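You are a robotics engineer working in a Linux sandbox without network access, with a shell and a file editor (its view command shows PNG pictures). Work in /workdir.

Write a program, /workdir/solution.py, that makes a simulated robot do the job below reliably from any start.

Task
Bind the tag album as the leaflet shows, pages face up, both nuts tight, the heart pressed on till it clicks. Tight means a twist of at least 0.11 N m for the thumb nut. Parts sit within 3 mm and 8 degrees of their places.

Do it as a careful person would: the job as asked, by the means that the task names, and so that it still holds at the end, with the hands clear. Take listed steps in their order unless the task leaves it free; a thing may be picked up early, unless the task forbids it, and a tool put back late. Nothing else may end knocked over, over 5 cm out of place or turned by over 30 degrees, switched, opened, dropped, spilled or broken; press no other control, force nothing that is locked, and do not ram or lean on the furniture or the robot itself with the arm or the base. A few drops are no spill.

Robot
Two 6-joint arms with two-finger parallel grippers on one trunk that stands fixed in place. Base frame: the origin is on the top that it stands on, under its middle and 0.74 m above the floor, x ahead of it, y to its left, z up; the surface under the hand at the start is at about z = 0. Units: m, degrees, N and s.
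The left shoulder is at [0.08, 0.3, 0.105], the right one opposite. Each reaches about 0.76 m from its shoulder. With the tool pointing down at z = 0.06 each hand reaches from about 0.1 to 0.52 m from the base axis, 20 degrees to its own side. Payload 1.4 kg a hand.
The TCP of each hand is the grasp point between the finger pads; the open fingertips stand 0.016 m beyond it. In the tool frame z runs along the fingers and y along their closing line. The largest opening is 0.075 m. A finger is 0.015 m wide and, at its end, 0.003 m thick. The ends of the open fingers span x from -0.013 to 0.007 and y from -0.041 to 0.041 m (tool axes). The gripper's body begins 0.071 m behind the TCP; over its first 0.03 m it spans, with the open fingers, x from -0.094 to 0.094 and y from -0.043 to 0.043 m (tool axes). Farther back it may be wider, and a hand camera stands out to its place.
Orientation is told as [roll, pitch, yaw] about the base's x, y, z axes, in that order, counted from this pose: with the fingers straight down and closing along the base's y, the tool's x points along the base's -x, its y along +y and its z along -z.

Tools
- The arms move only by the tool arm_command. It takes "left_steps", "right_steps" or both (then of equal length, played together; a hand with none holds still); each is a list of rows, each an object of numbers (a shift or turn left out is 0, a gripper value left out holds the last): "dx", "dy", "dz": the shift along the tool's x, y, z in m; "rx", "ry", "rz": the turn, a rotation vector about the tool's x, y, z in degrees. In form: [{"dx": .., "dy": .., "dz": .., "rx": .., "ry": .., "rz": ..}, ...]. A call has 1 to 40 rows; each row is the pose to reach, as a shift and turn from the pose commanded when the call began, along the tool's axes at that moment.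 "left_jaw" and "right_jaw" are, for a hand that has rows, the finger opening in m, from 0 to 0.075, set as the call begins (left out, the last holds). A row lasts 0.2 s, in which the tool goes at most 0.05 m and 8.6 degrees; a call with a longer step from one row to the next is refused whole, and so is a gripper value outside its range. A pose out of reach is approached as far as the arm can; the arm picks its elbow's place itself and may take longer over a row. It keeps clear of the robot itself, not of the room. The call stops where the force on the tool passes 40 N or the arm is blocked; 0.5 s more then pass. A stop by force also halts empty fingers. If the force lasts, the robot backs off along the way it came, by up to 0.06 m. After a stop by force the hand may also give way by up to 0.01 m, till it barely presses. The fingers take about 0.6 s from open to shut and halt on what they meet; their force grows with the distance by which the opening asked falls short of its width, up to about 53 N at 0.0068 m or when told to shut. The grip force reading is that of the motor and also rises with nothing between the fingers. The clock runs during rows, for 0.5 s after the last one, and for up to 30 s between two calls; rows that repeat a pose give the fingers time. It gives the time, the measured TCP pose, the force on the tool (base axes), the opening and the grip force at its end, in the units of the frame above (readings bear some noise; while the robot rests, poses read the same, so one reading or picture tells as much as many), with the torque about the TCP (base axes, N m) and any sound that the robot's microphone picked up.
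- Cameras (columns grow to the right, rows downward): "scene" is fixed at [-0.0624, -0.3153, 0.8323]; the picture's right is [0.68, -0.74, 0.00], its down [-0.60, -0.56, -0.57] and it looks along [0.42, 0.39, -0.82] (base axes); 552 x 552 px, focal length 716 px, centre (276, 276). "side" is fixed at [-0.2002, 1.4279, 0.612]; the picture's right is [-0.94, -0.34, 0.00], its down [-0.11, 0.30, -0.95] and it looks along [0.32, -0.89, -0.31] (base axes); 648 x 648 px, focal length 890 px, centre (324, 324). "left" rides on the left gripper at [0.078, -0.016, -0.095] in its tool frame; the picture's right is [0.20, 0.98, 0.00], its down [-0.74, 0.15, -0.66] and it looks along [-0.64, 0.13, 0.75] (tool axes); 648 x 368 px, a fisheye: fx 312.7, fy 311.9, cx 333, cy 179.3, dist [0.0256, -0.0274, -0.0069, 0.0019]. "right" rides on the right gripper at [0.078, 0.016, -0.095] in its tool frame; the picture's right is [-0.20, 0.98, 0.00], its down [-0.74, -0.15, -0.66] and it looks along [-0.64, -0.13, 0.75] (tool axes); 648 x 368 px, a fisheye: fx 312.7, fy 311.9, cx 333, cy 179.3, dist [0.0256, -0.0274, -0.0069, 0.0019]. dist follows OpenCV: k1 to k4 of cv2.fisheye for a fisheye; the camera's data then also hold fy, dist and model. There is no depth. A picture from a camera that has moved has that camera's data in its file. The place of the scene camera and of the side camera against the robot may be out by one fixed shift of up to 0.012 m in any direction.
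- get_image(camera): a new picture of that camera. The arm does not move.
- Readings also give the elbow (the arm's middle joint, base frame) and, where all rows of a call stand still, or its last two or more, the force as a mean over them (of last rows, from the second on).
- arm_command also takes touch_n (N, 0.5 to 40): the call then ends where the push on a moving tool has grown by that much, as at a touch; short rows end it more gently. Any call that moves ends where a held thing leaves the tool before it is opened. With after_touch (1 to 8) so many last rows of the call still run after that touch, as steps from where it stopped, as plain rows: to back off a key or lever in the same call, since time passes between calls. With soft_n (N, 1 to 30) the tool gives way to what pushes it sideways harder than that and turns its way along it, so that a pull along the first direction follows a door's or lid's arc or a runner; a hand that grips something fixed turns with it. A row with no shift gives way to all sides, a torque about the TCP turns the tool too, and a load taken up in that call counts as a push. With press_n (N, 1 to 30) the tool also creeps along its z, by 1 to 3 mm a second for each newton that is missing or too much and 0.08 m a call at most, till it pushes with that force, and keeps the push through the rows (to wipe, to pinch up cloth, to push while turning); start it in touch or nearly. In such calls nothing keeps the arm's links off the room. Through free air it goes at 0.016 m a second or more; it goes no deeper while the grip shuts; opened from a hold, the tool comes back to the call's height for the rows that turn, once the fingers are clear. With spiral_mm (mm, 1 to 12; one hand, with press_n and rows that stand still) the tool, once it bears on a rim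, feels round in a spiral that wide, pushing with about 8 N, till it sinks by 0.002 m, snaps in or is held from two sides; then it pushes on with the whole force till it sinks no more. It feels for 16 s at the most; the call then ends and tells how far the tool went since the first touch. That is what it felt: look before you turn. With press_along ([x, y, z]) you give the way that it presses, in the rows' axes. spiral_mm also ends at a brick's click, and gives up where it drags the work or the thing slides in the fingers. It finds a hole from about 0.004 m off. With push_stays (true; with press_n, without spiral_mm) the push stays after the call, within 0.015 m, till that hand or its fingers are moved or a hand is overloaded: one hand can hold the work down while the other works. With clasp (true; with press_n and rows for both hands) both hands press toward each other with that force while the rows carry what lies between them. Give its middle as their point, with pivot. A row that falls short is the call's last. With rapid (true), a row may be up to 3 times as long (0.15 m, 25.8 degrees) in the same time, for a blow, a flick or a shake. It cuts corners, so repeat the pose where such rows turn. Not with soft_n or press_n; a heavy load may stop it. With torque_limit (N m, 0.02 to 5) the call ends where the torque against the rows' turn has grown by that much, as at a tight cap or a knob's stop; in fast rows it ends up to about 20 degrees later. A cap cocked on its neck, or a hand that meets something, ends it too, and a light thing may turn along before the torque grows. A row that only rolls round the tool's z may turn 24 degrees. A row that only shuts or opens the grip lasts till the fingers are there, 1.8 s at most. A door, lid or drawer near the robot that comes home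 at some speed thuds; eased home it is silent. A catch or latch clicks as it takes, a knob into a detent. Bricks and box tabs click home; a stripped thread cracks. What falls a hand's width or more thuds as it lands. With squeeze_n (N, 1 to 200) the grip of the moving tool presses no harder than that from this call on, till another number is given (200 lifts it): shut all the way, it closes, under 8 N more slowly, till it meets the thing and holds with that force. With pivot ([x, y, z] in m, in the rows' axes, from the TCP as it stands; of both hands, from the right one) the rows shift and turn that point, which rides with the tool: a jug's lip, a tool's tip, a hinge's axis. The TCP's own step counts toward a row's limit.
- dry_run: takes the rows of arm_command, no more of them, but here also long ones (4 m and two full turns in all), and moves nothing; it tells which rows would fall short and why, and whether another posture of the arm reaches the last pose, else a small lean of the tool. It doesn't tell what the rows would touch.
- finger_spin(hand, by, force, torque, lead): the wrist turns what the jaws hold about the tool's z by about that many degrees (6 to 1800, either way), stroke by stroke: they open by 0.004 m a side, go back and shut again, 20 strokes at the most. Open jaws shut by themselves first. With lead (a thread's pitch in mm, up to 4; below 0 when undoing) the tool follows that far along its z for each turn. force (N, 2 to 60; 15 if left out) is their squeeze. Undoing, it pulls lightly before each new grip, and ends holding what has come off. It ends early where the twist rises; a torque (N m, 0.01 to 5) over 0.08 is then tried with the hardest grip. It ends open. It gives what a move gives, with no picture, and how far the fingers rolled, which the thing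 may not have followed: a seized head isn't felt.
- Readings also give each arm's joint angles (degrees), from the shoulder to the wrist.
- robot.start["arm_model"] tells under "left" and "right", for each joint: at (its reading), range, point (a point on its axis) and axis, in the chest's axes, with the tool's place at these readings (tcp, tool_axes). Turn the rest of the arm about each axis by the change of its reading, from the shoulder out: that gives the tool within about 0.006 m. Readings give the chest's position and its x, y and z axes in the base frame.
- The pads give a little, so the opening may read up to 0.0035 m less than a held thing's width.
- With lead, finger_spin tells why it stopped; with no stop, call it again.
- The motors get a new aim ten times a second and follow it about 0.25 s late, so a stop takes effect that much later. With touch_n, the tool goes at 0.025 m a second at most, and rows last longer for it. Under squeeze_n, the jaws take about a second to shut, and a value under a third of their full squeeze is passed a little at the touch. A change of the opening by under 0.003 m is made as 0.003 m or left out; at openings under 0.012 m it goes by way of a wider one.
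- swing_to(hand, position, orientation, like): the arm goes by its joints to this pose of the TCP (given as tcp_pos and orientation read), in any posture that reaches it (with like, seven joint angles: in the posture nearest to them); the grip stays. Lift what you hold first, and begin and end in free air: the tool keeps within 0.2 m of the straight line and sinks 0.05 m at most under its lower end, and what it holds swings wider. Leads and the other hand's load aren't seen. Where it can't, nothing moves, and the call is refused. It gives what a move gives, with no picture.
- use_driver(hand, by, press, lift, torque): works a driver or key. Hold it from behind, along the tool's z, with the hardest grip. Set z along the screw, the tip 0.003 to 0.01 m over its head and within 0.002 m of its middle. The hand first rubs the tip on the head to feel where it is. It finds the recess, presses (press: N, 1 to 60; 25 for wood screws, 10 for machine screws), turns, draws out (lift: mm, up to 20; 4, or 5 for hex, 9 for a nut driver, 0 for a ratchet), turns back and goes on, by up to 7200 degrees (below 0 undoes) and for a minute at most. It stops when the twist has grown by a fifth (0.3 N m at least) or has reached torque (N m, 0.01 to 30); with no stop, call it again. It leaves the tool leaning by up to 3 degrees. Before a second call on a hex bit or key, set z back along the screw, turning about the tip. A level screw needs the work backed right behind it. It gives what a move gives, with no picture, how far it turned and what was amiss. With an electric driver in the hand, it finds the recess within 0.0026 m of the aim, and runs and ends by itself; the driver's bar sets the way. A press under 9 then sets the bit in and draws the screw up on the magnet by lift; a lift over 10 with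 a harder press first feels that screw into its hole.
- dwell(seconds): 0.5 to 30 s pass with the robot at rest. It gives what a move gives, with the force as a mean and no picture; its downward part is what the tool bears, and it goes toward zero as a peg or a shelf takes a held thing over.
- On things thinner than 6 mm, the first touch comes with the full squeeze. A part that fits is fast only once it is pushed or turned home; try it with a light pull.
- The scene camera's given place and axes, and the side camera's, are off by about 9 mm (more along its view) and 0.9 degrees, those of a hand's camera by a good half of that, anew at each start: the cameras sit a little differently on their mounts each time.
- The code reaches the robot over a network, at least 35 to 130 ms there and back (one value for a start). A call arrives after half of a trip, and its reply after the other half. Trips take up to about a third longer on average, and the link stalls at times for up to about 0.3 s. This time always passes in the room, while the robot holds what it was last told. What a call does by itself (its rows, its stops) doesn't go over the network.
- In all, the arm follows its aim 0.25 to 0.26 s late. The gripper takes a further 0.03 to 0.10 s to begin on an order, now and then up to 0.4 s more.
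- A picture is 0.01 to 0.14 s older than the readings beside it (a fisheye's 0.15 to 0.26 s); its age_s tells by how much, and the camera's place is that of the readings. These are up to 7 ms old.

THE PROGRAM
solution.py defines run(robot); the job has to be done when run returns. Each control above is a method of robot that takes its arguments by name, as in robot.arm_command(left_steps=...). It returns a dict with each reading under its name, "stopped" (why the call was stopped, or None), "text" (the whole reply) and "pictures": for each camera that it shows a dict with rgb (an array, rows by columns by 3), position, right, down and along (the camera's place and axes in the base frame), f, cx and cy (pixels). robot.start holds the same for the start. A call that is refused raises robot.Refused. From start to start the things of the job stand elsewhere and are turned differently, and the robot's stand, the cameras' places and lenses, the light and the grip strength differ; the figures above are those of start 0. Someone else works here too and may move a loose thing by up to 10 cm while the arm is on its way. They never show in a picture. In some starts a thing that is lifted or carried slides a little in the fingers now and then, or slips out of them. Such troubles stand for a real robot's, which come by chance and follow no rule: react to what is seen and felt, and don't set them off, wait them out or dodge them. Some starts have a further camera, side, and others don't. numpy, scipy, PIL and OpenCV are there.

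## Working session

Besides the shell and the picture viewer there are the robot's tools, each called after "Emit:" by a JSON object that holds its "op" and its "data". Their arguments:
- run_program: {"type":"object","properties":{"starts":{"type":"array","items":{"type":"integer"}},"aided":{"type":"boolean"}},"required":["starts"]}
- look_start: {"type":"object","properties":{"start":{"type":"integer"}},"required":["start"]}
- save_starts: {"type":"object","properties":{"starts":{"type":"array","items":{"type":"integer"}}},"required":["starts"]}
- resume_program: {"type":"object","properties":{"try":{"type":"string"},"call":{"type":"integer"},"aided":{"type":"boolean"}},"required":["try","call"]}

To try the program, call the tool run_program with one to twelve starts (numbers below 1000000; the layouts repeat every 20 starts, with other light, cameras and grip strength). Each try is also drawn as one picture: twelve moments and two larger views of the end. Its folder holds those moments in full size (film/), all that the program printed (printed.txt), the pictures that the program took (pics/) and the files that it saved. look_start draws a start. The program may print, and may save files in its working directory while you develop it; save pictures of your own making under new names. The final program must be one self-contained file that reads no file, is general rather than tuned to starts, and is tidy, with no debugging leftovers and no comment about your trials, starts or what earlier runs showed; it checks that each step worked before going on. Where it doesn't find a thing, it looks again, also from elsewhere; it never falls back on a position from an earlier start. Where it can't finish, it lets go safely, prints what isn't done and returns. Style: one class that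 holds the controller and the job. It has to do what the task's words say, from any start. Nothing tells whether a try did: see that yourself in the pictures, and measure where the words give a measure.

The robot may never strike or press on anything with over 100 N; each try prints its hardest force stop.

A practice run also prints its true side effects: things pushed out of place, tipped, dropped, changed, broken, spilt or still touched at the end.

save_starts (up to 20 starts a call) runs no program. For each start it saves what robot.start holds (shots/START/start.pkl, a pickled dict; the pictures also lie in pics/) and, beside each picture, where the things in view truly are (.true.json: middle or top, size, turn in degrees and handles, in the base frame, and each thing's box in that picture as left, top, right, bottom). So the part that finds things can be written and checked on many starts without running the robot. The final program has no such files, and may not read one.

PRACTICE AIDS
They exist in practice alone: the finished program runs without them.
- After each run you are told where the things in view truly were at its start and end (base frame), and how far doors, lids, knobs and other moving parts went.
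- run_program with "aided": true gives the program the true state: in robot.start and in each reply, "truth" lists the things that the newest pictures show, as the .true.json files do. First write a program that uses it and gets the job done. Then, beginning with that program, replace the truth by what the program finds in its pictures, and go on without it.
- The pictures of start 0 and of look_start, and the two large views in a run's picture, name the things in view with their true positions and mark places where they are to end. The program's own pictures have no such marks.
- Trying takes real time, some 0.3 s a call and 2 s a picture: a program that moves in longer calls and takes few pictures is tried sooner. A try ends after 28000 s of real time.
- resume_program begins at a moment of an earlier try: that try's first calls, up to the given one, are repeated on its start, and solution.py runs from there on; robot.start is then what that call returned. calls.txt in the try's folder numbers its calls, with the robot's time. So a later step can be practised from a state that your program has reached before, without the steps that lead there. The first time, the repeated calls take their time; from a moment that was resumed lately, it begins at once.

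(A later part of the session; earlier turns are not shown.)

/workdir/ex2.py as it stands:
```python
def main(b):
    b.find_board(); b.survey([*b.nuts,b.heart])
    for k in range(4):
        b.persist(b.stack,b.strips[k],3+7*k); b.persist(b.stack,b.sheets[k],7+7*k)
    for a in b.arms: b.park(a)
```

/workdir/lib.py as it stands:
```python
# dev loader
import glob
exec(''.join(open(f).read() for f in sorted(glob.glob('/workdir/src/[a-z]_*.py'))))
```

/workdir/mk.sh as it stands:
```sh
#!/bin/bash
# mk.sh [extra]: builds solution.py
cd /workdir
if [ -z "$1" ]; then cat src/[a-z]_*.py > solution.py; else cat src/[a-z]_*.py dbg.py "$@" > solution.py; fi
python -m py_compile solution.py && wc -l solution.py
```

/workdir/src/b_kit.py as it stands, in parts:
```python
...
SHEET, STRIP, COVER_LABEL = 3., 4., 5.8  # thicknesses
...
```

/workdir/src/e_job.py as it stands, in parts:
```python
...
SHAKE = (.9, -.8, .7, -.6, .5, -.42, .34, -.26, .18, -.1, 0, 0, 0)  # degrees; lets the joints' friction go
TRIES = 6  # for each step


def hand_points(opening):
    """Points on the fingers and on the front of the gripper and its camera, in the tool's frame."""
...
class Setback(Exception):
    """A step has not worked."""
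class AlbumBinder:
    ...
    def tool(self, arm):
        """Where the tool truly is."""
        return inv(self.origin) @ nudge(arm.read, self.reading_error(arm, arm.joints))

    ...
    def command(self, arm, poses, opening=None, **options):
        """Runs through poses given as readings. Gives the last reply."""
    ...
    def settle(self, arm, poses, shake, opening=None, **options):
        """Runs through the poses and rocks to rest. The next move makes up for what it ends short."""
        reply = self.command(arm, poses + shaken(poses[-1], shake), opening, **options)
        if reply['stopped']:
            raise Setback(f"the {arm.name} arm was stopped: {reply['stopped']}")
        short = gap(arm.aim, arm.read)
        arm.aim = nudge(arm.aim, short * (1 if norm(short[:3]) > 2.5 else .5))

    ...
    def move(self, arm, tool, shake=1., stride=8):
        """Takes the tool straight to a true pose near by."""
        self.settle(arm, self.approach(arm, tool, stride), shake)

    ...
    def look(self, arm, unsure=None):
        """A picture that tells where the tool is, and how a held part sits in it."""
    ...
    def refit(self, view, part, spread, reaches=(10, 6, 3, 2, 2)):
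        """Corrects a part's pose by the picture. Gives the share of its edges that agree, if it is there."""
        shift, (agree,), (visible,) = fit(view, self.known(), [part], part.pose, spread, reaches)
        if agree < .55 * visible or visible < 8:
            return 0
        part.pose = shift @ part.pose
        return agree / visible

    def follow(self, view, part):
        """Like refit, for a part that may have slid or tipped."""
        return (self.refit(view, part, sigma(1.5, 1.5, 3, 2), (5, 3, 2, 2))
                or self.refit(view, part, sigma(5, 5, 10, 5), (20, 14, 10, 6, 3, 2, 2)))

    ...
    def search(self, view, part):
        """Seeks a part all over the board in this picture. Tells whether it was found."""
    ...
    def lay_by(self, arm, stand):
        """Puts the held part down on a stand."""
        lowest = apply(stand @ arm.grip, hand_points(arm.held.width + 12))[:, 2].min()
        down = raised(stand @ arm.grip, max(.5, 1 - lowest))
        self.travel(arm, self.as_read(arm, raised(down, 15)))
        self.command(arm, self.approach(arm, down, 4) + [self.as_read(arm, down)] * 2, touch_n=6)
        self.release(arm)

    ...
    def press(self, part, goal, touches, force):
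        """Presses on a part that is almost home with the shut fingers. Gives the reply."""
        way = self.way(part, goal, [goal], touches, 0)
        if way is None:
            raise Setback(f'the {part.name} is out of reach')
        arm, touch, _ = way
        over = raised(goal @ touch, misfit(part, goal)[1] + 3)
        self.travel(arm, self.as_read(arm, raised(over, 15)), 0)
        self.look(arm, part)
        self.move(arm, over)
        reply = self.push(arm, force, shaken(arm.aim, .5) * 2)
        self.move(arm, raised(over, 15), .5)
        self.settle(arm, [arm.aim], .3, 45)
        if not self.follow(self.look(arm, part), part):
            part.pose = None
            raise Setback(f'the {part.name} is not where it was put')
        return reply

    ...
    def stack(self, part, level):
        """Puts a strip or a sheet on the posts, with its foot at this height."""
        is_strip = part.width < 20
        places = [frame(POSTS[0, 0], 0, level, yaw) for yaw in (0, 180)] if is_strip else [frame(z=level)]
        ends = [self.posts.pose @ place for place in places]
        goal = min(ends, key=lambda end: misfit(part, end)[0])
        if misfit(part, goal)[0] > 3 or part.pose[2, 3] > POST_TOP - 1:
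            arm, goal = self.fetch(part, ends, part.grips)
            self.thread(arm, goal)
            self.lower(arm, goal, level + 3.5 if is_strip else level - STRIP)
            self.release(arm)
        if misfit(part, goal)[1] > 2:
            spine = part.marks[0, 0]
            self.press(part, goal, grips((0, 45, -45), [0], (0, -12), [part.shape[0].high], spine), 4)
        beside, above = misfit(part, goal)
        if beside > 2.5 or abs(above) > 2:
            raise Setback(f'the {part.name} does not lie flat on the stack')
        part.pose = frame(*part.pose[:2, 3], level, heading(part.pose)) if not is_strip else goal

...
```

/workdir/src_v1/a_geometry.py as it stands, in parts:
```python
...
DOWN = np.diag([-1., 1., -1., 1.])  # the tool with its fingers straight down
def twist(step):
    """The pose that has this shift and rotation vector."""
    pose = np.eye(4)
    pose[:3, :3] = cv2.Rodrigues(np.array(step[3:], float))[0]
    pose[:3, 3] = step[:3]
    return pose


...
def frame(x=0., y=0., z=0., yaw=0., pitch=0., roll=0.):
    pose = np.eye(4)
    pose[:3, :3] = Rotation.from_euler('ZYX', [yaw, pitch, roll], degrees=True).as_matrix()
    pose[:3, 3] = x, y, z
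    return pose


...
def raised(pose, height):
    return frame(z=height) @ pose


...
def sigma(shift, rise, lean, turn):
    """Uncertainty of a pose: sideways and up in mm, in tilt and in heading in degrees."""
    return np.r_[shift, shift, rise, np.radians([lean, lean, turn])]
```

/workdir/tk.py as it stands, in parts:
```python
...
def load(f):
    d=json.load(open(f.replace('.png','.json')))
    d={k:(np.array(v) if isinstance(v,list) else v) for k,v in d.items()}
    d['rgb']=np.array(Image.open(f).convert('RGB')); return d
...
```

Emit:
{"op": "run_program", "data": {"starts": [0,4], "aided": true}}

```text
start 0: the program ran to its end; ended at 219 s after 80 calls; force stops 0; side effects: album back is still touched; picture: runs/013_start0/film.png
truly, at the start (base frame, m): spine strip middle [0.307, -0.045, 0.021], turned 0.0 degrees; album page middle [0.377, 0.27, 0.022], turned -90.0 degrees; spine strip middle [0.307, -0.091, 0.021], turned 0.0 degrees; album page middle [0.277, 0.27, 0.022], turned -90.0 degrees; spine strip middle [0.307, -0.137, 0.021], turned 0.0 degrees; album page middle [0.472, 0.27, 0.022], turned -90.0 degrees; spine strip middle [0.307, -0.183, 0.021], turned 0.0 degrees; album front cover middle [0.467, -0.125, 0.023], turned -90.0 degrees; thumb nut middle [0.415, -0.004, 0.017], turned -146.0 degrees; thumb nut middle [0.505, 0.083, 0.017], turned 89.0 degrees; heart brad middle [0.417, 0.07, 0.018], turned 41.0 degrees; folded teal t-shirt middle [0.332, -0.334, 0.03], turned -89.0 degrees; folded teal t-shirt middle [0.338, -0.329, 0.01], turned -91.0 degrees; yellow t-shirt middle [0.364, 0.483, 0.037], its own corners (two of the hem, then the upper outer ends) [[0.378, 0.434, 0.005], [0.318,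 0.452, 0.006], [0.277, 0.481, 0.005], [0.377, 0.518, 0.006]], the middle of its top edge [0.318, 0.465, 0.051], 18% lying open; t-shirt basket middle [0.352, 0.48, 0.033], turned 0.0 degrees; album kit board middle [0.372, 0.07, 0.01], turned -90.0 degrees
truly, at the end (base frame, m): spine strip middle [0.376, 0.252, 0.03], turned 179.0 degrees; album page middle [0.378, 0.272, 0.022], turned -92.0 degrees; spine strip middle [0.307, -0.091, 0.021], turned 0.0 degrees; album page middle [0.277, 0.27, 0.022], turned -90.0 degrees; spine strip middle [0.307, -0.137, 0.021], turned 0.0 degrees; album page middle [0.472, 0.27, 0.022], turned -90.0 degrees; spine strip middle [0.307, -0.183, 0.021], turned 0.0 degrees; album front cover middle [0.467, -0.125, 0.023], turned -90.0 degrees; thumb nut middle [0.415, -0.004, 0.017], turned -146.0 degrees; thumb nut middle [0.505, 0.083, 0.017], turned 89.0 degrees; heart brad middle [0.417, 0.07, 0.018], turned 41.0 degrees; album back cover middle [0.377, 0.271, 0.044], turned 178.0 degrees; folded teal t-shirt middle [0.332, -0.334, 0.03], turned -89.0 degrees; folded teal t-shirt middle [0.338, -0.329, 0.01], turned -91.0 degrees; album kit board middle [0.372, 0.07, 0.01], turned -90.0 degrees; yellow t-shirt middle [0.364, 0.483, 0.037], its own corners (two of the hem, then the upper outer ends) [[0.378, 0.434, 0.005], [0.318, 0.452, 0.006], [0.277, 0.481, 0.005], [0.377, 0.518, 0.006]], the middle of its top edge [0.318, 0.465, 0.051], 18% lying open
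2 vis 154 [  6.54 202.72   3.72] [ 0.22 -0.05  1.63] vs [ 1.54  1.63 -4.03]
TAKE 54 green page left grip [  0. -20.  15.] [-90.   0.   0.]
  look 56 left True tcp [  5.84 180.33  53.28] err [ 0.35 -0.77  0.29] [-0.15  0.08 -0.16]
Setback: the green page is no longer where it was.
  look 58 left True tcp [ 15.89 103.98 115.95] err [ 0.03 -0.08 -0.19] [ 0.03 -0.09  0.03]
    refit green page share 0.69 vis 160 [  6.14 201.91   5.28] [0.21 0.05 1.35] vs [ 1.14  0.84 -2.47]
TAKE 60 green page left grip [  0. -20.  15.] [-90.   0.   0.]
  look 62 left True tcp [  5.33 179.3   53.64] err [ 0.25 -0.67  0.01] [-0.2   0.12 -0.15]
Setback: the green page is no longer where it was.
  look 64 left True tcp [ 16.71 105.56 116.4 ] err [ 0.23  0.05 -0.23] [0.06 0.   0.1 ]
    refit green page share 0.71 vis 155 [  5.76 202.03   5.71] [-0.26  0.33  1.09] vs [ 0.78  0.97 -2.04]
    refit green page share 0.70 vis 154 [  5.87 202.24   5.22] [-0.25  0.42  1.36] vs [ 0.89  1.17 -2.53]
TAKE 66 green page left grip [  0. -20.  15.] [-90.   0.   0.]
  look 68 left True tcp [  5.21 179.31  54.06] err [ 0.05 -0.42  0.38] [-0.11  0.04 -0.11]
Setback: the green page is no longer where it was.
  look 70 left True tcp [ 16.02 104.4  115.54] err [ 0.2  -0.01 -0.16] [ 0.07 -0.08  0.03]
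    refit green page share 0.71 vis 159 [  5.8  202.37   5.85] [-0.57  0.11  1.1 ] vs [ 0.81  1.31 -1.9 ]
TAKE 72 green page left grip [  0. -20.  15.] [-90.   0.   0.]
  look 74 left True tcp [  5.8  180.86  54.4 ] err [ 0.05 -0.31  0.16] [-0.15 -0.13 -0.03]
Setback: the green page is no longer where it was.
  look 76 left True tcp [ 16.19 105.12 116.  ] err [ 0.35  0.53 -0.21] [ 0.07 -0.05  0.09]
    refit green page share 0.69 vis 163 [  6.03 202.86   5.84] [-1.37  0.26  1.17] vs [ 1.04  0.79 -1.91]
TAKE 78 green page left grip [  0. -20.  15.] [-90.   0.   0.]
  look 80 left True tcp [  4.1  182.14  54.84] err [ 0.24 -0.07  0.3 ] [-0.07 -0.01 -0.1 ]
Setback: the green page is no longer where it was.
Traceback (most recent call last):
  File "solution.py", line 1196, in run
    try: main(b)
         ~~~~^^^
  File "solution.py", line 1202, in main
    b.persist(b.stack,b.strips[k],3+7*k); b.persist(b.stack,b.sheets[k],7+7*k)
                                          ~~~~~~~~~^^^^^^^^^^^^^^^^^^^^^^^^^^^
  File "solution.py", line 1137, in persist
    raise Setback(f'the {part.name} could not be put in its place')
<run_path>.Setback: the green page could not be put in its place

cpu 19.487105909 t 218.6

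start 4: the program ran to its end; ended at 231 s after 82 calls; force stops 0; side effects: album back is still touched; picture: runs/013_start4/film.png
truly, at the start (base frame, m): spine strip middle [0.207, 0.005, 0.021], turned 0.0 degrees; album page middle [0.277, 0.32, 0.022], turned -90.0 degrees; spine strip middle [0.207, -0.041, 0.021], turned 0.0 degrees; album page middle [0.177, 0.32, 0.022], turned -90.0 degrees; spine strip middle [0.207, -0.087, 0.021], turned 0.0 degrees; album page middle [0.372, 0.32, 0.022], turned -90.0 degrees; spine strip middle [0.207, -0.133, 0.021], turned 0.0 degrees; album front cover middle [0.367, -0.075, 0.023], turned -90.0 degrees; thumb nut middle [0.336, 0.147, 0.017], turned 89.0 degrees; thumb nut middle [0.311, 0.101, 0.017], turned 81.0 degrees; heart brad middle [0.409, 0.044, 0.018], turned 2.0 degrees; folded teal t-shirt middle [0.232, -0.284, 0.03], turned -89.0 degrees; folded teal t-shirt middle [0.238, -0.279, 0.01], turned -91.0 degrees; album leaflet middle [0.549, 0.112, 0.133], turned -89.0 degrees; album kit board middle [0.272, 0.12, 0.01], turned -90.0 degrees; album back cover middle [0.237, 0.12, 0.029], turned -90.0 degrees
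truly, at the end (base frame, m): spine strip middle [0.277, 0.303, 0.03], turned 179.0 degrees; album page middle [0.277, 0.324, 0.022], turned -92.0 degrees; spine strip middle [0.207, -0.041, 0.021], turned 0.0 degrees; album page middle [0.177, 0.32, 0.022], turned -90.0 degrees; spine strip middle [0.207, -0.087, 0.021], turned 0.0 degrees; album page middle [0.372, 0.32, 0.022], turned -90.0 degrees; spine strip middle [0.207, -0.133, 0.021], turned 0.0 degrees; album front cover middle [0.367, -0.075, 0.023], turned -90.0 degrees; thumb nut middle [0.336, 0.147, 0.017], turned 89.0 degrees; thumb nut middle [0.311, 0.101, 0.017], turned 81.0 degrees; heart brad middle [0.409, 0.044, 0.018], turned 2.0 degrees; album back cover middle [0.278, 0.321, 0.044], turned 179.0 degrees; folded teal t-shirt middle [0.232, -0.284, 0.03], turned -89.0 degrees; album kit board middle [0.272, 0.12, 0.01], turned -90.0 degrees; folded teal t-shirt middle [0.238, -0.279, 0.01], turned -91.0 degrees; yellow t-shirt middle [0.264, 0.533, 0.037], its own corners (two of the hem, then the upper outer ends) [[0.278, 0.484, 0.005], [0.218, 0.502, 0.006], [0.177, 0.531, 0.005], [0.277, 0.568, 0.006]], the middle of its top edge [0.218, 0.515, 0.051], 18% lying open
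.44 100.35 117.21] err [-0.11 -0.39  0.03] [ 0.14 -0.07  0.12]
    refit green page share 0.73 vis 144 [  5.5  203.15   4.84] [0.99 0.61 1.62] vs [ 0.53  1.06 -2.91]
    refit green page share 0.73 vis 145 [  5.54 203.18   4.81] [1.04 0.47 1.63] vs [ 0.56  1.09 -2.94]
TAKE 62 green page left grip [  0. -20.  15.] [-90.   0.   0.]
  look 64 left True tcp [  5.9  181.77  52.39] err [-0.3  -0.08  0.06] [-0.04 -0.02 -0.11]
Setback: the green page is no longer where it was.
  look 66 left True tcp [ 16.24 100.38 116.58] err [ 0.21 -0.09  0.02] [ 0.11 -0.06  0.17]
    refit green page share 0.74 vis 144 [  5.67 203.96   5.05] [0.09 0.58 1.48] vs [ 0.7   0.88 -2.71]
    refit green page share 0.72 vis 142 [  5.86 204.31   4.39] [0.17 0.62 1.81] vs [ 0.9   1.2  -3.36]
TAKE 68 green page left grip [  0. -20.  15.] [-90.   0.   0.]
  look 70 left True tcp [  6.61 183.71  52.81] err [-0.11 -0.07  0.01] [-0.1   0.01 -0.02]
Setback: the green page is no longer where it was.
  look 72 left True tcp [ 16.23  99.63 116.96] err [-0.22 -0.32 -0.21] [0.08 0.01 0.07]
    refit green page share 0.72 vis 142 [  5.77 204.32   5.12] [-0.38  0.51  1.41] vs [ 0.8   1.24 -2.63]
    refit green page share 0.73 vis 142 [  5.83 204.42   4.94] [-0.36  0.54  1.48] vs [ 0.86  1.33 -2.81]
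TAKE 74 green page left grip [  0. -20.  15.] [-90.   0.   0.]
  look 76 left True tcp [  4.11 182.5   53.26] err [-0.31  0.04  0.13] [-0.1  -0.07 -0.1 ]
Setback: the green page is no longer where it was.
  look 78 left True tcp [ 17.01 101.57 114.96] err [-0.11 -0.19 -0.04] [ 0.06 -0.04  0.15]
    refit green page share 0.74 vis 146 [  6.05 205.17   4.97] [-1.14  0.46  1.53] vs [ 1.07  1.08 -2.78]
    refit green page share 0.74 vis 146 [  6.04 205.18   4.98] [-1.14  0.43  1.51] vs [ 1.06  1.09 -2.77]
TAKE 80 green page left grip [  0. -20.  15.] [-90.   0.   0.]
  look 82 left True tcp [  5.6  183.88  53.64] err [-0.01  0.1  -0.03] [-0.05  0.03 -0.01]
Setback: the green page is no longer where it was.
Traceback (most recent call last):
  File "solution.py", line 1196, in run
    try: main(b)
         ~~~~^^^
  File "solution.py", line 1202, in main
    b.persist(b.stack,b.strips[k],3+7*k); b.persist(b.stack,b.sheets[k],7+7*k)
                                          ~~~~~~~~~^^^^^^^^^^^^^^^^^^^^^^^^^^^
  File "solution.py", line 1137, in persist
    raise Setback(f'the {part.name} could not be put in its place')
<run_path>.Setback: the green page could not be put in its place

cpu 23.460642818 t 230.6
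```

```bash
cd /workdir; grep -v "^    refit" runs/013_start0/printed.txt | head -40 | cut -c1-170; grep -A1 -B1 "look 3[0-9]\|look 4[0-9]" runs/013_start0/printed.txt | grep refit | cut -c1-170
```

```text
  look 5 left True tcp [ 14.42 103.11 125.02] err [ 1.13  2.38 -1.21] [0.09 0.4  0.06]
  look 8 right True tcp [ -22.09 -141.76  123.3 ] err [ 6.29  2.   -0.7 ] [-0.25  0.04  3.59]
  look 10 right True tcp [-77.39 -83.58 121.04] err [ 0.96 -1.08 -1.64] [-0.4   0.05 -0.11]
TAKE 13 spine strip left grip [ 0.  14.  17.7] [-90.   0.   0.]
  look 15 left True tcp [ -76.89 -114.43   47.94] err [ 1.82  0.25 -3.04] [ 0.65 -0.09 -0.06]
  look 17 left True tcp [ -79.22 -114.71   25.41] err [ 0.17  0.46 -0.  ] [ 0.03 -0.02  0.05]
  look 20 left True tcp [ -79.85 -113.96   45.78] err [ 0.23 -0.32 -0.06] [-0.   -0.07  0.04]
  held: opening 15.4 grip [-0.3  15.2  16.39] [-89.22  -0.35   0.63]
  look 22 left True tcp [-18.35  14.25  66.75] err [-0.87 -0.63  0.44] [ 0.08 -0.16 -0.13]
  look 24 left True tcp [-15.64  15.08  54.41] err [0.19 0.18 0.05] [0.05 0.02 0.03]
  look 26 left True tcp [-15.68  15.27  56.33] err [0.49 0.41 0.1 ] [-0.02  0.04  0.07]
  look 28 left True tcp [-16.79  16.21  55.87] err [ 0.07  0.24 -0.08] [-0.02 -0.02  0.03]
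  look 30 left True tcp [-15.93  15.53  56.19] err [-0.23  0.13 -0.08] [-0.03 -0.05  0.08]
  look 32 left True tcp [-16.04  15.65  46.63] err [-0.06 -0.11 -0.28] [ 0.04  0.02 -0.04]
  look 34 left True tcp [-16.85  15.35  24.5 ] err [-0.26  0.29  0.25] [-0.07 -0.07  0.04]
  look 37 left True tcp [-16.25  14.61  59.86] err [-0.02  0.31 -0.1 ] [-0.   -0.12  0.  ]
  look 41 left True tcp [-16.59  -0.86  47.64] err [-0.66 -0.47 -0.01] [-0.07 -0.05 -0.27]
  look 46 left True tcp [-15.56   0.34  35.01] err [ 0.63  0.5  -0.06] [0.05 0.03 0.12]
TAKE 48 green page left grip [  0. -20.  15.] [-90.   0.   0.]
  look 50 left True tcp [  3.92 177.51  52.88] err [ 0.47 -0.91 -0.13] [-0.19 -0.17  0.01]
Setback: the green page is no longer where it was.
  look 52 left True tcp [ 16.68 105.56 119.04] err [0.45 0.77 0.  ] [ 0.05 -0.13  0.19]
TAKE 54 green page left grip [  0. -20.  15.] [-90.   0.   0.]
  look 56 left True tcp [  5.84 180.33  53.28] err [ 0.35 -0.77  0.29] [-0.15  0.08 -0.16]
Setback: the green page is no longer where it was.
  look 58 left True tcp [ 15.89 103.98 115.95] err [ 0.03 -0.08 -0.19] [ 0.03 -0.09  0.03]
TAKE 60 green page left grip [  0. -20.  15.] [-90.   0.   0.]
  look 62 left True tcp [  5.33 179.3   53.64] err [ 0.25 -0.67  0.01] [-0.2   0.12 -0.15]
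Setback: the green page is no longer where it was.
  look 64 left True tcp [ 16.71 105.56 116.4 ] err [ 0.23  0.05 -0.23] [0.06 0.   0.1 ]
TAKE 66 green page left grip [  0. -20.  15.] [-90.   0.   0.]
  look 68 left True tcp [  5.21 179.31  54.06] err [ 0.05 -0.42  0.38] [-0.11  0.04 -0.11]
Setback: the green page is no longer where it was.
  look 70 left True tcp [ 16.02 104.4  115.54] err [ 0.2  -0.01 -0.16] [ 0.07 -0.08  0.03]
TAKE 72 green page left grip [  0. -20.  15.] [-90.   0.   0.]
  look 74 left True tcp [  5.8  180.86  54.4 ] err [ 0.05 -0.31  0.16] [-0.15 -0.13 -0.03]
Setback: the green page is no longer where it was.
  look 76 left True tcp [ 16.19 105.12 116.  ] err [ 0.35  0.53 -0.21] [ 0.07 -0.05  0.09]
TAKE 78 green page left grip [  0. -20.  15.] [-90.   0.   0.]
  look 80 left True tcp [  4.1  182.14  54.84] err [ 0.24 -0.07  0.3 ] [-0.07 -0.01 -0.1 ]
    refit spine strip share 0.83 vis 39 [-15.49   0.46  40.13] [0.06 0.17 0.02] vs [0.52 0.46 0.13]
    refit spine strip share 0.79 vis 23 [-15.67   0.91  31.05] [ 0.02 -0.43  0.24] vs [0.31 0.9  1.05]
    refit spine strip share 0.86 vis 13 [-16.33   0.43   8.92] [ 0.22  0.18 -0.27] vs [-0.32  0.44  0.92]
    refit spine strip share 0.91 vis 35 [-16.86   0.97   7.86] [ 0.    1.19 -1.81] vs [-0.82  1.03  4.86]
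    refit spine strip share 0.84 vis 56 [-16.42   0.02   3.57] [-0.12  0.11 -0.97] vs [-0.41  0.05  0.57]
```

View /workdir/runs/013_start0/film.png

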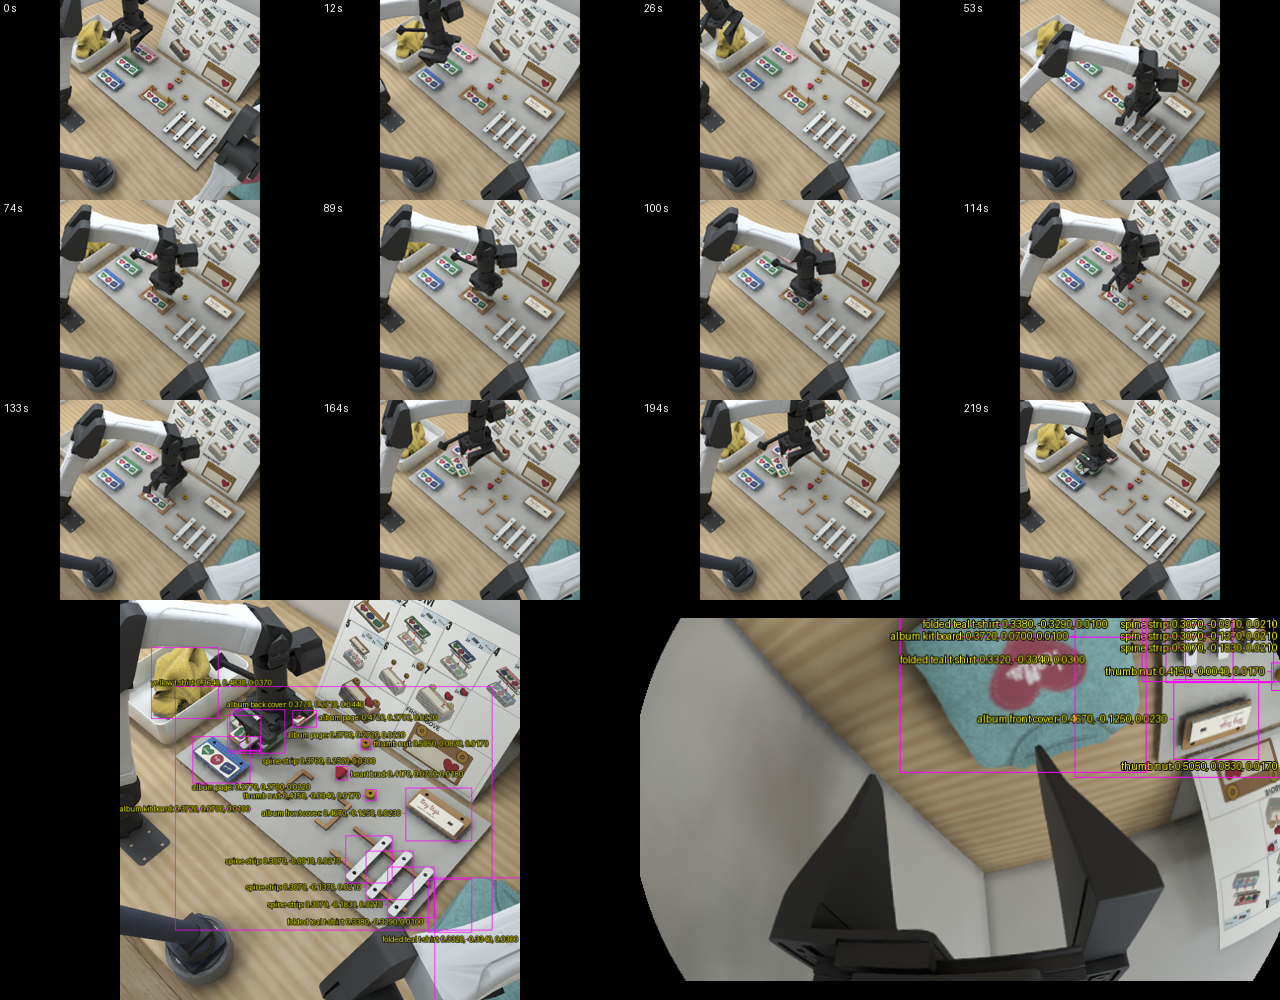

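```bash
cd /workdir; cat > ed.py <<'E'
def sub(a,b,f='/workdir/src/e_job.py'):
    s=open(f).read(); assert s.count(a)==1,(s.count(a),a); open(f,'w').write(s.replace(a,b))
def method(name,text,f='/workdir/src/e_job.py'):
    import re
    s=open(f).read(); m=re.search(r'^    def %s\(.*?(?=^    def |^    # ----|^    @static|^\S|\Z)'%name,s,re.S|re.M); assert m,name
    open(f,'w').write(s[:m.start()]+(text.strip('\n')+'\n\n' if text.strip() else '')+s[m.end():])
def func(name,text,f):
    import re
    s=open(f).read(); m=re.search(r'^def %s\(.*?(?=^def |^# ---|^class |^[A-Z_]+ = |\Z)'%name,s,re.S|re.M); assert m,name
    open(f,'w').write(s[:m.start()]+(text.strip('\n')+'\n\n\n' if text.strip() else '')+s[m.end():])
E
python - <<'E'
from ed import *
method('release','''
    def release(self, arm, place, spread):
        """Opens the fingers a little, lifts them clear and checks on the part."""
        part, arm.held = arm.held, None
        self.command(arm, [arm.aim] * 4, part.width + 12)
        self.move(arm, raised(self.tool(arm), 35), .5, 12)
        self.check(arm, part, place, spread)

    def check(self, arm, part, place, spread):
        """Sees how a part lies that should be at this place, within the spread."""
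        part.pose = place
        view = self.look(arm, part)
        if not (self.refit(view, part, spread, (6, 4, 3, 2, 2)) > .7 or self.refit(view, part, spread, FAR)
                or self.follow(view, part)):
            part.pose = None
            raise Setback(f'the {part.name} is not where it was put')
''')
sub("sigma(5, 5, 10, 5), (20, 14, 10, 6, 3, 2, 2))","sigma(5, 5, 10, 5), FAR)")
sub("TRIES = 6  # for each step\n","TRIES = 6  # for each step\nFAR = (20, 14, 10, 6, 3, 2, 2)  # reaches of a fit, in pixels, for a part that may be well off\nGUIDED = sigma(.5, 5, 6, .5)  # how a part may lie that the posts or the slot hold in place\n")
sub('''touch_n=6)
        self.release(arm)''','''touch_n=6)
        self.release(arm, stand, arm.held.spread)''')
sub('''        self.move(arm, raised(over, 15), .5)
        self.settle(arm, [arm.aim], .3, 45)
        if not self.follow(self.look(arm, part), part):
            part.pose = None
            raise Setback(f'the {part.name} is not where it was put')
''','''        self.move(arm, raised(goal @ touch, 38), .5)
        self.command(arm, [arm.aim] * 3, 45)
        self.check(arm, part, goal, GUIDED)
''')
sub('''level - STRIP)
            self.release(arm)''','''level - STRIP)
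            self.release(arm, goal, GUIDED)''')
E
./mk.sh ex2.py
```

```text
1209 solution.py
```

Emit:
{"op": "run_program", "data": {"starts": [0,4], "aided": true}}

```text
start 0: the program ran to its end; ended at 674 s after 278 calls; force stops 0; side effects: none; picture: runs/014_start0/film.png
truly, at the start (base frame, m): spine strip middle [0.307, -0.045, 0.021], turned 0.0 degrees; album page middle [0.377, 0.27, 0.022], turned -90.0 degrees; spine strip middle [0.307, -0.091, 0.021], turned 0.0 degrees; album page middle [0.277, 0.27, 0.022], turned -90.0 degrees; spine strip middle [0.307, -0.137, 0.021], turned 0.0 degrees; album page middle [0.472, 0.27, 0.022], turned -90.0 degrees; spine strip middle [0.307, -0.183, 0.021], turned 0.0 degrees; album front cover middle [0.467, -0.125, 0.023], turned -90.0 degrees; thumb nut middle [0.415, -0.004, 0.017], turned -146.0 degrees; thumb nut middle [0.505, 0.083, 0.017], turned 89.0 degrees; heart brad middle [0.417, 0.07, 0.018], turned 41.0 degrees; folded teal t-shirt middle [0.332, -0.334, 0.03], turned -89.0 degrees; folded teal t-shirt middle [0.338, -0.329, 0.01], turned -91.0 degrees; yellow t-shirt middle [0.364, 0.483, 0.037], its own corners (two of the hem, then the upper outer ends) [[0.378, 0.434, 0.005], [0.318, 0.452, 0.006], [0.277, 0.481, 0.005], [0.377, 0.518, 0.006]], the middle of its top edge [0.318, 0.465, 0.051], 18% lying open; t-shirt basket middle [0.352, 0.48, 0.033], turned 0.0 degrees; album kit board middle [0.372, 0.07, 0.01], turned -90.0 degrees
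truly, at the end (base frame, m): spine strip middle [0.357, 0.07, 0.015], turned -90.0 degrees; album page middle [0.338, 0.07, 0.021], turned -90.0 degrees; spine strip middle [0.356, 0.069, 0.022], turned -91.0 degrees; album page middle [0.337, 0.07, 0.027], turned -90.0 degrees; spine strip middle [0.356, 0.069, 0.029], turned 90.0 degrees; album page middle [0.337, 0.07, 0.034], turned -90.0 degrees; spine strip middle [0.356, 0.07, 0.036], turned 90.0 degrees; album front cover middle [0.338, 0.07, 0.042], turned -90.0 degrees; thumb nut middle [0.415, -0.004, 0.017], turned -146.0 degrees; thumb nut middle [0.505, 0.083, 0.017], turned 89.0 degrees; heart brad middle [0.417, 0.07, 0.018], turned 41.0 degrees; folded teal t-shirt middle [0.332, -0.334, 0.03], turned -89.0 degrees; folded teal t-shirt middle [0.338, -0.329, 0.01], turned -91.0 degrees; yellow t-shirt middle [0.364, 0.483, 0.037], its own corners (two of the hem, then the upper outer ends) [[0.378, 0.434, 0.005], [0.318, 0.452, 0.006], [0.277, 0.481, 0.005], [0.377, 0.518, 0.006]], the middle of its top edge [0.318, 0.465, 0.051], 18% lying open; t-shirt basket middle [0.352, 0.48, 0.033], turned 0.0 degrees; album back cover middle [0.337, 0.07, 0.029], turned -90.0 degrees
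]
    refit front cover share 0.66 vis 93 [  94.41 -195.04    8.  ] [ 0.05 -0.    0.  ] vs [0.41 0.96 0.5 ]
  look 255 right True tcp [  94.99 -162.79   23.09] err [ 0.21 -0.43 -0.08] [ 0.01  0.04 -0.05]
    refit front cover share 0.67 vis 93 [  94.42 -195.1     7.97] [-0.02 -0.42 -0.08] vs [0.39 0.9  0.47]
    refit front cover share 0.68 vis 93 [  94.42 -195.05    8.  ] [ 0.06 -0.   -0.  ] vs [0.42 0.95 0.5 ]
    refit front cover share 0.72 vis 84 [  95.48 -195.98   28.15] [-0.22 -0.81  0.13] vs [ 0.41  1.01 -0.36]
  look 258 right True tcp [  95.26 -164.2    46.04] err [-0.24  0.31  0.18] [-0.05 -0.05  0.  ]
  held: opening 55.6 grip [-0.08 31.81 17.82] [ 89.73 -23.49   1.18]
    refit front cover share 0.73 vis 92 [-36.33  -1.66  51.43] [-0.58  0.64 -0.57] vs [-0.28  0.38  0.93]
  look 260 right True tcp [-35.65  30.94  68.08] err [-0.59 -0.16 -0.02] [ 0.03 -0.14 -0.13]
    refit front cover share 0.76 vis 85 [-35.05   0.6   35.96] [ 0.17 -0.23  0.25] vs [-0.07  0.58 -0.54]
  look 262 right True tcp [-35.28  32.54  53.65] err [ 0.16 -0.15 -0.18] [-0.04 -0.03 -0.13]
    refit front cover share 0.73 vis 93 [-35.     0.21  43.95] [-0.14  0.21 -0.25] vs [-0.98  0.23  0.45]
  look 264 right True tcp [-34.71  32.73  60.79] err [-0.24  0.37  0.34] [ 0.04 -0.06  0.04]
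    refit front cover share 0.78 vis 84 [-35.41  -0.63  37.51] [ 0.17 -0.38  0.28] vs [-0.44  0.35  0.01]
  look 266 right True tcp [-35.68  31.32  55.35] err [-0.36 -0.43 -0.27] [-0.03  0.05  0.03]
    refit front cover share 0.77 vis 84 [-34.06   0.53  40.01] [-0.02 -0.32  0.35] vs [-0.08  0.5  -0.49]
  look 268 right True tcp [-34.29  32.24  58.14] err [ 0.56 -0.17  0.2 ] [ 0.02 -0.06 -0.03]
    refit front cover share 0.79 vis 83 [-34.66   0.2   38.89] [ 0.08 -0.33  0.2 ] vs [ 0.31  1.19 -0.61]
  look 270 right True tcp [-34.95  31.88  57.18] err [ 0.03  0.01 -0.06] [ 0.05  0.04 -0.01]
    refit front cover share 0.78 vis 70 [-35.24  -0.28  32.65] [ 0.03 -0.07  0.23] vs [-0.25  0.7  -0.85]
  look 272 right True tcp [-35.4   31.51  50.84] err [-0.04 -0.15  0.06] [-0.1  -0.07  0.01]
    refit front cover share 0.70 vis 56 [-34.25   0.37  26.66] [ 0.09 -0.31 -0.07] vs [-0.27  0.37 -1.84]
  look 274 right True tcp [-34.61  31.9   45.1 ] err [-0.14  0.15 -0.34] [0.07 0.   0.13]
  look 277 right True tcp [-35.07  31.42  79.63] err [-0.05 -0.27  0.33] [-0.    0.1  -0.08]
    refit front cover share 0.85 vis 61 [-34.93  -0.2   27.5 ] [-0.19 -0.96 -0.17] vs [-1.   -0.19  1.  ]
cpu 42.226622 t 673.9

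start 4: the program ran to its end; ended at 485 s after 831 calls; force stops 0; side effects: none; picture: runs/014_start4/film.png
truly, at the start (base frame, m): spine strip middle [0.207, 0.005, 0.021], turned 0.0 degrees; album page middle [0.277, 0.32, 0.022], turned -90.0 degrees; spine strip middle [0.207, -0.041, 0.021], turned 0.0 degrees; album page middle [0.177, 0.32, 0.022], turned -90.0 degrees; spine strip middle [0.207, -0.087, 0.021], turned 0.0 degrees; album page middle [0.372, 0.32, 0.022], turned -90.0 degrees; spine strip middle [0.207, -0.133, 0.021], turned 0.0 degrees; album front cover middle [0.367, -0.075, 0.023], turned -90.0 degrees; thumb nut middle [0.336, 0.147, 0.017], turned 89.0 degrees; thumb nut middle [0.311, 0.101, 0.017], turned 81.0 degrees; heart brad middle [0.409, 0.044, 0.018], turned 2.0 degrees; folded teal t-shirt middle [0.232, -0.284, 0.03], turned -89.0 degrees; folded teal t-shirt middle [0.238, -0.279, 0.01], turned -91.0 degrees; album leaflet middle [0.549, 0.112, 0.133], turned -89.0 degrees; album kit board middle [0.272, 0.12, 0.01], turned -90.0 degrees; album back cover middle [0.237, 0.12, 0.029], turned -90.0 degrees
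truly, at the end (base frame, m): spine strip middle [0.255, 0.12, 0.015], turned -90.0 degrees; album page middle [0.236, 0.121, 0.021], turned -90.0 degrees; spine strip middle [0.256, 0.121, 0.022], turned -90.0 degrees; album page middle [0.177, 0.32, 0.022], turned -90.0 degrees; spine strip middle [0.207, -0.087, 0.021], turned 0.0 degrees; album page middle [0.372, 0.32, 0.022], turned -90.0 degrees; spine strip middle [0.207, -0.133, 0.021], turned 0.0 degrees; album front cover middle [0.367, -0.075, 0.023], turned -90.0 degrees; thumb nut middle [0.336, 0.147, 0.017], turned 89.0 degrees; thumb nut middle [0.311, 0.101, 0.017], turned 81.0 degrees; heart brad middle [0.409, 0.044, 0.018], turned 2.0 degrees; folded teal t-shirt middle [0.232, -0.284, 0.03], turned -89.0 degrees; folded teal t-shirt middle [0.238, -0.279, 0.01], turned -91.0 degrees; album back cover middle [0.237, 0.12, 0.029], turned -90.0 degrees; album kit board middle [0.272, 0.12, 0.01], turned -90.0 degrees; yellow t-shirt middle [0.264, 0.533, 0.037], its own corners (two of the hem, then the upper outer ends) [[0.278, 0.484, 0.005], [0.218, 0.502, 0.006], [0.177, 0.531, 0.005], [0.277, 0.568, 0.006]], the middle of its top edge [0.218, 0.515, 0.051], 18% lying open
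p share 0.78 vis 46 [-15.28   0.15  39.99] [ 0.14 -0.97 -0.06] vs [-0.31  0.15 -0.01]
  look 119 left True tcp [-15.32   0.22  57.79] err [ 0.34  0.46 -0.24] [0.01 0.03 0.16]
    refit spine strip share 0.80 vis 45 [-16.4   -0.2   39.69] [-0.24 -0.51 -0.1 ] vs [-0.42 -0.2   0.69]
  look 121 left True tcp [-16.17  -0.13  57.5 ] err [-0.35 -0.48  0.06] [-0.09  0.04 -0.22]
    refit spine strip share 0.83 vis 30 [-16.33   0.07  32.08] [0.1  0.55 0.54] vs [0.68 0.05 1.08]
  look 123 left True tcp [-15.83  -0.09  49.34] err [ 0.18  0.18 -0.26] [ 0.06 -0.02 -0.02]
    refit spine strip share 0.90 vis 20 [-16.3    0.84  14.32] [0.12 0.36 0.38] vs [-0.29 -0.17  1.32]
  look 125 left True tcp [-15.85   0.56  31.21] err [0.14 0.46 0.  ] [-0.01  0.05  0.01]
  look 128 left True tcp [-15.5    1.39  66.84] err [ 0.04 -0.08  0.26] [-0.11 -0.08  0.08]
    refit spine strip share 0.99 vis 50 [-16.27   0.31  11.54] [ 0.1  -4.64  1.17] vs [-0.43 -0.73  2.53]
  look 132 left True tcp [-15.69  -0.8   51.8 ] err [-0.46 -0.23  0.08] [ 0.07  0.02 -0.01]
  look 137 left True tcp [-16.49   0.33  60.43] err [ 0.13  0.1  -0.13] [-0.08  0.02 -0.05]
    refit spine strip share 0.94 vis 46 [-16.37   0.48  10.  ] [ 0.34 -1.55  0.35] vs [-0.42 -0.53  1.  ]
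TAKE 140 blue page left grip [ 0.   -2.91 14.92] [-90.  12.   0.]
   [141 arm_command] stopped in row 21 (left hand): the arm was blocked (arm near the robot's body); the commanded pose is now the measured one | left joints allow a turn about the tool's z of: [0.0, -60.0] / stops so far: 1 / stopped in row 21 (left hand): the arm was blocked (arm near the robot's body); the commanded pose is now the measured one
Setback: the left arm was stopped: stopped in row 21 (left hand): the arm was blocked (arm near the robot's body); the commanded pose is now the measured one.
Setback: a place is out of reach.
Setback: a place is out of reach.
Setback: a place is out of reach.
Setback: a place is out of reach.
Setback: a place is out of reach.
Traceback (most recent call last):
  File "solution.py", line 1202, in run
    try: main(b)
         ~~~~^^^
  File "solution.py", line 1208, in main
    b.persist(b.stack,b.strips[k],3+7*k); b.persist(b.stack,b.sheets[k],7+7*k)
                                          ~~~~~~~~~^^^^^^^^^^^^^^^^^^^^^^^^^^^
  File "solution.py", line 1143, in persist
    raise Setback(f'the {part.name} could not be put in its place')
<run_path>.Setback: the blue page could not be put in its place

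cpu 59.466122207 t 360.6
```

```bash
cd /workdir; python - <<'E'
import pickle,numpy as np
C=pickle.load(open('runs/014_start4/calls.pkl','rb'))
print(len(C))
for n,k,kw,o in C:
    if n in (138,139,140,141,142,143,144):
        print(n,k,{a:(len(b) if isinstance(b,list) else b) for a,b in kw.items()}); print('   ',o['text'][:900].replace('\n',' | '))
import collections
print(collections.Counter(k for n,k,kw,o in C))
print(collections.Counter(o['text'][:150] for n,k,kw,o in C if k=='dry_run').most_common(5))
E
tail -5 runs/014_start4/calls.txt; grep -c . runs/014_start4/calls.txt; grep "Setback\|TAKE\|held" runs/014_start0/printed.txt
```

```text
831
138 dry_run {'left_steps': 14}
    left hand would fall short: row 13 (row 13: the arm would meet the robot's body; short by 0.007 m and 0.0 degrees; another posture of the arm reaches the last pose)
139 dry_run {'left_steps': 14}
    every row is in reach
140 dry_run {'left_steps': 14}
    every row is in reach
141 arm_command {'left_steps': 35, 'left_jaw': 0.072}
    t: 360.6 | left_tcp_pos: [0.1746, 0.3177, 0.0781] | left_orientation: [-3.5, 11.2, -89.6] | left_force: [0.1, -0.2, -0.8] | left_wrist_torque: [-0.01, -0.02, 0.03] | left_gripper_width: 0.0718 | left_grasp_force: 0.1 | left_joint angles: [24.8, -27.5, 0.0, 139.0, 76.6, 98.6, -63.9] | left_elbow: [-0.0329, 0.343, 0.339] | right_tcp_pos: [0.2706, -0.3902, 0.1651] | right_orientation: [0.0, -12.1, -14.9] | right_force: [-1.0, 0.3, -0.4] | right_wrist_torque: [-0.01, 0.01, -0.02] | right_gripper_width: 0.0751 | right_grasp_force: 0.0 | right_joint angles: [-22.9, -10.2, 0.0, 103.8, 74.4, 88.3, -7.9] | right_elbow: [0.0349, -0.2899, 0.3651] | left joints allow a turn about the tool's z of: [0.0, -60.0] | chest position: [-0.0, 0.0, 0.1049] | chest axes: [[1.0, 0.0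, 0.0], [0.0, 1.0, 0.0], [0.0, 0.0, 1.0]] | stops so far: 1 | stopped in row 21 (left hand): the arm was blocked (arm near the robot's body); the commanded pose is now the m
142 dry_run {'left_steps': 14}
    left hand would fall short: row 11, 12, 13, 14 (row 11: the arm would meet the robot's body; short by 0.042 m and 0.0 degrees; no clear posture reaches the last pose from here; it does with the tool turned by [0.0, 15.0, 0.0] degrees about the base axes)
143 dry_run {'left_steps': 14}
    left hand would fall short: row 11, 12, 13, 14 (row 11: the arm would meet the robot's body; short by 0.04 m and 0.0 degrees; no clear posture reaches the last pose from here; it does with the tool turned by [0.0, 15.0, 3.0] degrees about the base axes)
144 dry_run {'left_steps': 14}
    left hand would fall short: row 11, 12, 13, 14 (row 11: the arm would meet the robot's body; short by 0.041 m and 0.0 degrees; no clear posture reaches the last pose from here; it does with the tool turned by [0.0, 15.0, 0.0] degrees about the base axes)
Counter({'dry_run': 705, 'arm_command': 73, 'get_image': 53})
[("left hand would fall short: row 11, 12, 13, 14 (row 11: the arm would meet the robot's body; short by 0.045 m and 0.0 degrees; no clear posture reache", 30), ("left hand would fall short: row 3, 4, 5, 6, 7, 8, 9, 10, 11, 12, 13, 14 (row 3: the arm would meet the robot's body; short by 0.013 m and 22.0 degrees", 30), ("left hand would fall short: row 2, 3, 4, 5, 6, 7, 8, 9, 10, 11, 12, 13, 14 (row 2: the arm would meet the robot's body; short by 0.002 m and 3.0 degre", 30), ("left hand would fall short: row 11, 12, 13, 14 (row 11: the arm would meet the robot's body; short by 0.052 m and 0.0 degrees; no clear posture reache", 25), ('every row is in reach', 24)]
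827 483.9 s dry_run
828 484.1 s dry_run
829 484.3 s dry_run
830 484.4 s dry_run
831 484.6 s dry_run
831
TAKE 13 spine strip left grip [ 0.  14.  17.7] [-90.   0.   0.]
  held: opening 15.1 grip [-0.32 14.15 16.83] [-89.32  -0.3    0.56]
TAKE 41 green page left grip [  0. -20.  15.] [-90.   0.   0.]
  held: opening 55.6 grip [  0.03 -19.87  14.82] [-90.17  -0.05  -0.42]
TAKE 65 spine strip left grip [-0.    2.91 18.47] [-90. -12.   0.]
  held: opening 15.1 grip [-0.04  2.72 18.83] [-89.51 -12.5   -0.19]
TAKE 100 blue page left grip [  0. -20.  15.] [-90.   0.   0.]
  held: opening 55.6 grip [ -0.17 -19.92  14.68] [-89.6    0.09   0.3 ]
TAKE 129 spine strip right grip [-0.    2.91 18.47] [-90. -12.   0.]
  held: opening 15.1 grip [-0.28  3.02 18.52] [-90.26 -11.88   0.45]
TAKE 154 pink page left grip [  0. -20.  15.] [-90.   0.   0.]
  held: opening 55.4 grip [ -0.13 -20.82  15.73] [-90.16  -0.02   0.1 ]
TAKE 189 spine strip right grip [-0.    2.91 18.47] [-90. -12.   0.]
  held: opening 15.1 grip [-0.14  2.43 18.05] [-90.08 -12.04   0.51]
TAKE 215 front cover right grip [-0.   32.31 15.77] [ 90. -24.   0.]
  held: opening 55.6 grip [-0.2  32.57 16.38] [ 89.7  -23.78   0.77]
Setback: the front cover does not come to rest over its place.
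TAKE 247 front cover right grip [-0.   32.31 15.77] [ 90. -24.   0.]
  held: opening 55.6 grip [-0.08 31.81 17.82] [ 89.73 -23.49   1.18]
```

```bash
cd /workdir; cat > u9.py <<'E'
from devlib import *
C={n:(k,kw,o) for n,k,kw,o in pickle.load(open('runs/014_start4/calls.pkl','rb'))}
def pose(o,a='left'):
    r,p,y=o[a+'_orientation']; return frame(*np.array(o[a+'_tcp_pos'])*1000,y,p,r)@DOWN
P=pose(C[137][2] if 'left_tcp_pos' in C[137][2] else C[136][2])
for n in (138,139,141):
    print(n)
    for r in C[n][1]['left_steps'][-4 if n<141 else 14:][:10]:
        Q=P@twist(np.r_[[r[k]*1000 for k in('dx','dy','dz')],np.radians([r[k] for k in('rx','ry','rz')])]); print('  ',Q[:3,3],Rotation.from_matrix((Q@DOWN)[:3,:3]).as_euler('ZYX',degrees=True))
for n in range(129,141):
    if C[n][0]=='dry_run': print(n,C[n][2]['text'][:200])
import glob
for s in range(20):
    T=json.load(open(f'shots/{s}/pics/000_scene.true.json')); T=T if isinstance(T,list) else T.get('things',T)
    B=[t for t in T if 'board' in t['name']]
    print(s,B[0]['centre'][:2] if B else None,end='; ')
E
python u9.py
```

```text
138
   [175.11 299.79  32.5 ] [-89.6   -0.97  -3.15]
   [171.12 295.79  32.5 ] [-89.6   -0.97  -3.15]
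   [171.11 303.79  32.5 ] [-89.6   -0.97  -3.15]
   [179.11 299.8   32.5 ] [-89.6   -0.97  -3.15]
139
   [174.68 318.66  32.28] [-90.21  11.32  -3.49]
   [170.69 314.66  32.28] [-90.21  11.32  -3.49]
   [170.67 322.66  32.28] [-90.21  11.32  -3.49]
   [178.68 318.67  32.28] [-90.21  11.32  -3.49]
141
   [186.14 296.02 106.39] [-74.78   9.88  -0.7 ]
   [181.7  305.64 104.28] [-80.83  10.53  -1.66]
   [177.88 313.14 101.83] [-86.2   11.01  -2.68]
   [175.03 318.73  97.4 ] [-90.21  11.31  -3.47]
   [175.02 318.73  80.17] [-90.21  11.31  -3.47]
   [175.02 318.72  67.61] [-90.21  11.31  -3.47]
   [175.01 318.72  59.97] [-90.21  11.31  -3.47]
   [175.01 318.72  57.41] [-90.21  11.31  -3.47]
   [175.01 318.72  57.41] [-89.18  12.04  -4.19]
   [175.01 318.72  57.41] [-91.13  10.68  -2.82]
129 every row is in reach
130 every row is in reach
138 left hand would fall short: row 13 (row 13: the arm would meet the robot's body; short by 0.007 m and 0.0 degrees; another posture of the arm reaches the last pose)
139 every row is in reach
140 every row is in reach
0 [0.372, 0.07]; 1 [0.322, 0.12]; 2 [0.272, 0.17]; 3 [0.322, 0.07]; 4 [0.272, 0.12]; 5 [0.272, 0.12]; 6 [0.372, -0.03]; 7 [0.372, 0.02]; 8 [0.322, 0.02]; 9 [0.272, 0.12]; 10 [0.322, 0.02]; 11 [0.372, 0.12]; 12 [0.272, 0.12]; 13 [0.322, 0.07]; 14 [0.372, 0.12]; 15 [0.322, -0.03]; 16 [0.322, 0.07]; 17 None; 18 [0.322, 0.02]; 19 [0.322, 0.17]; 
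```

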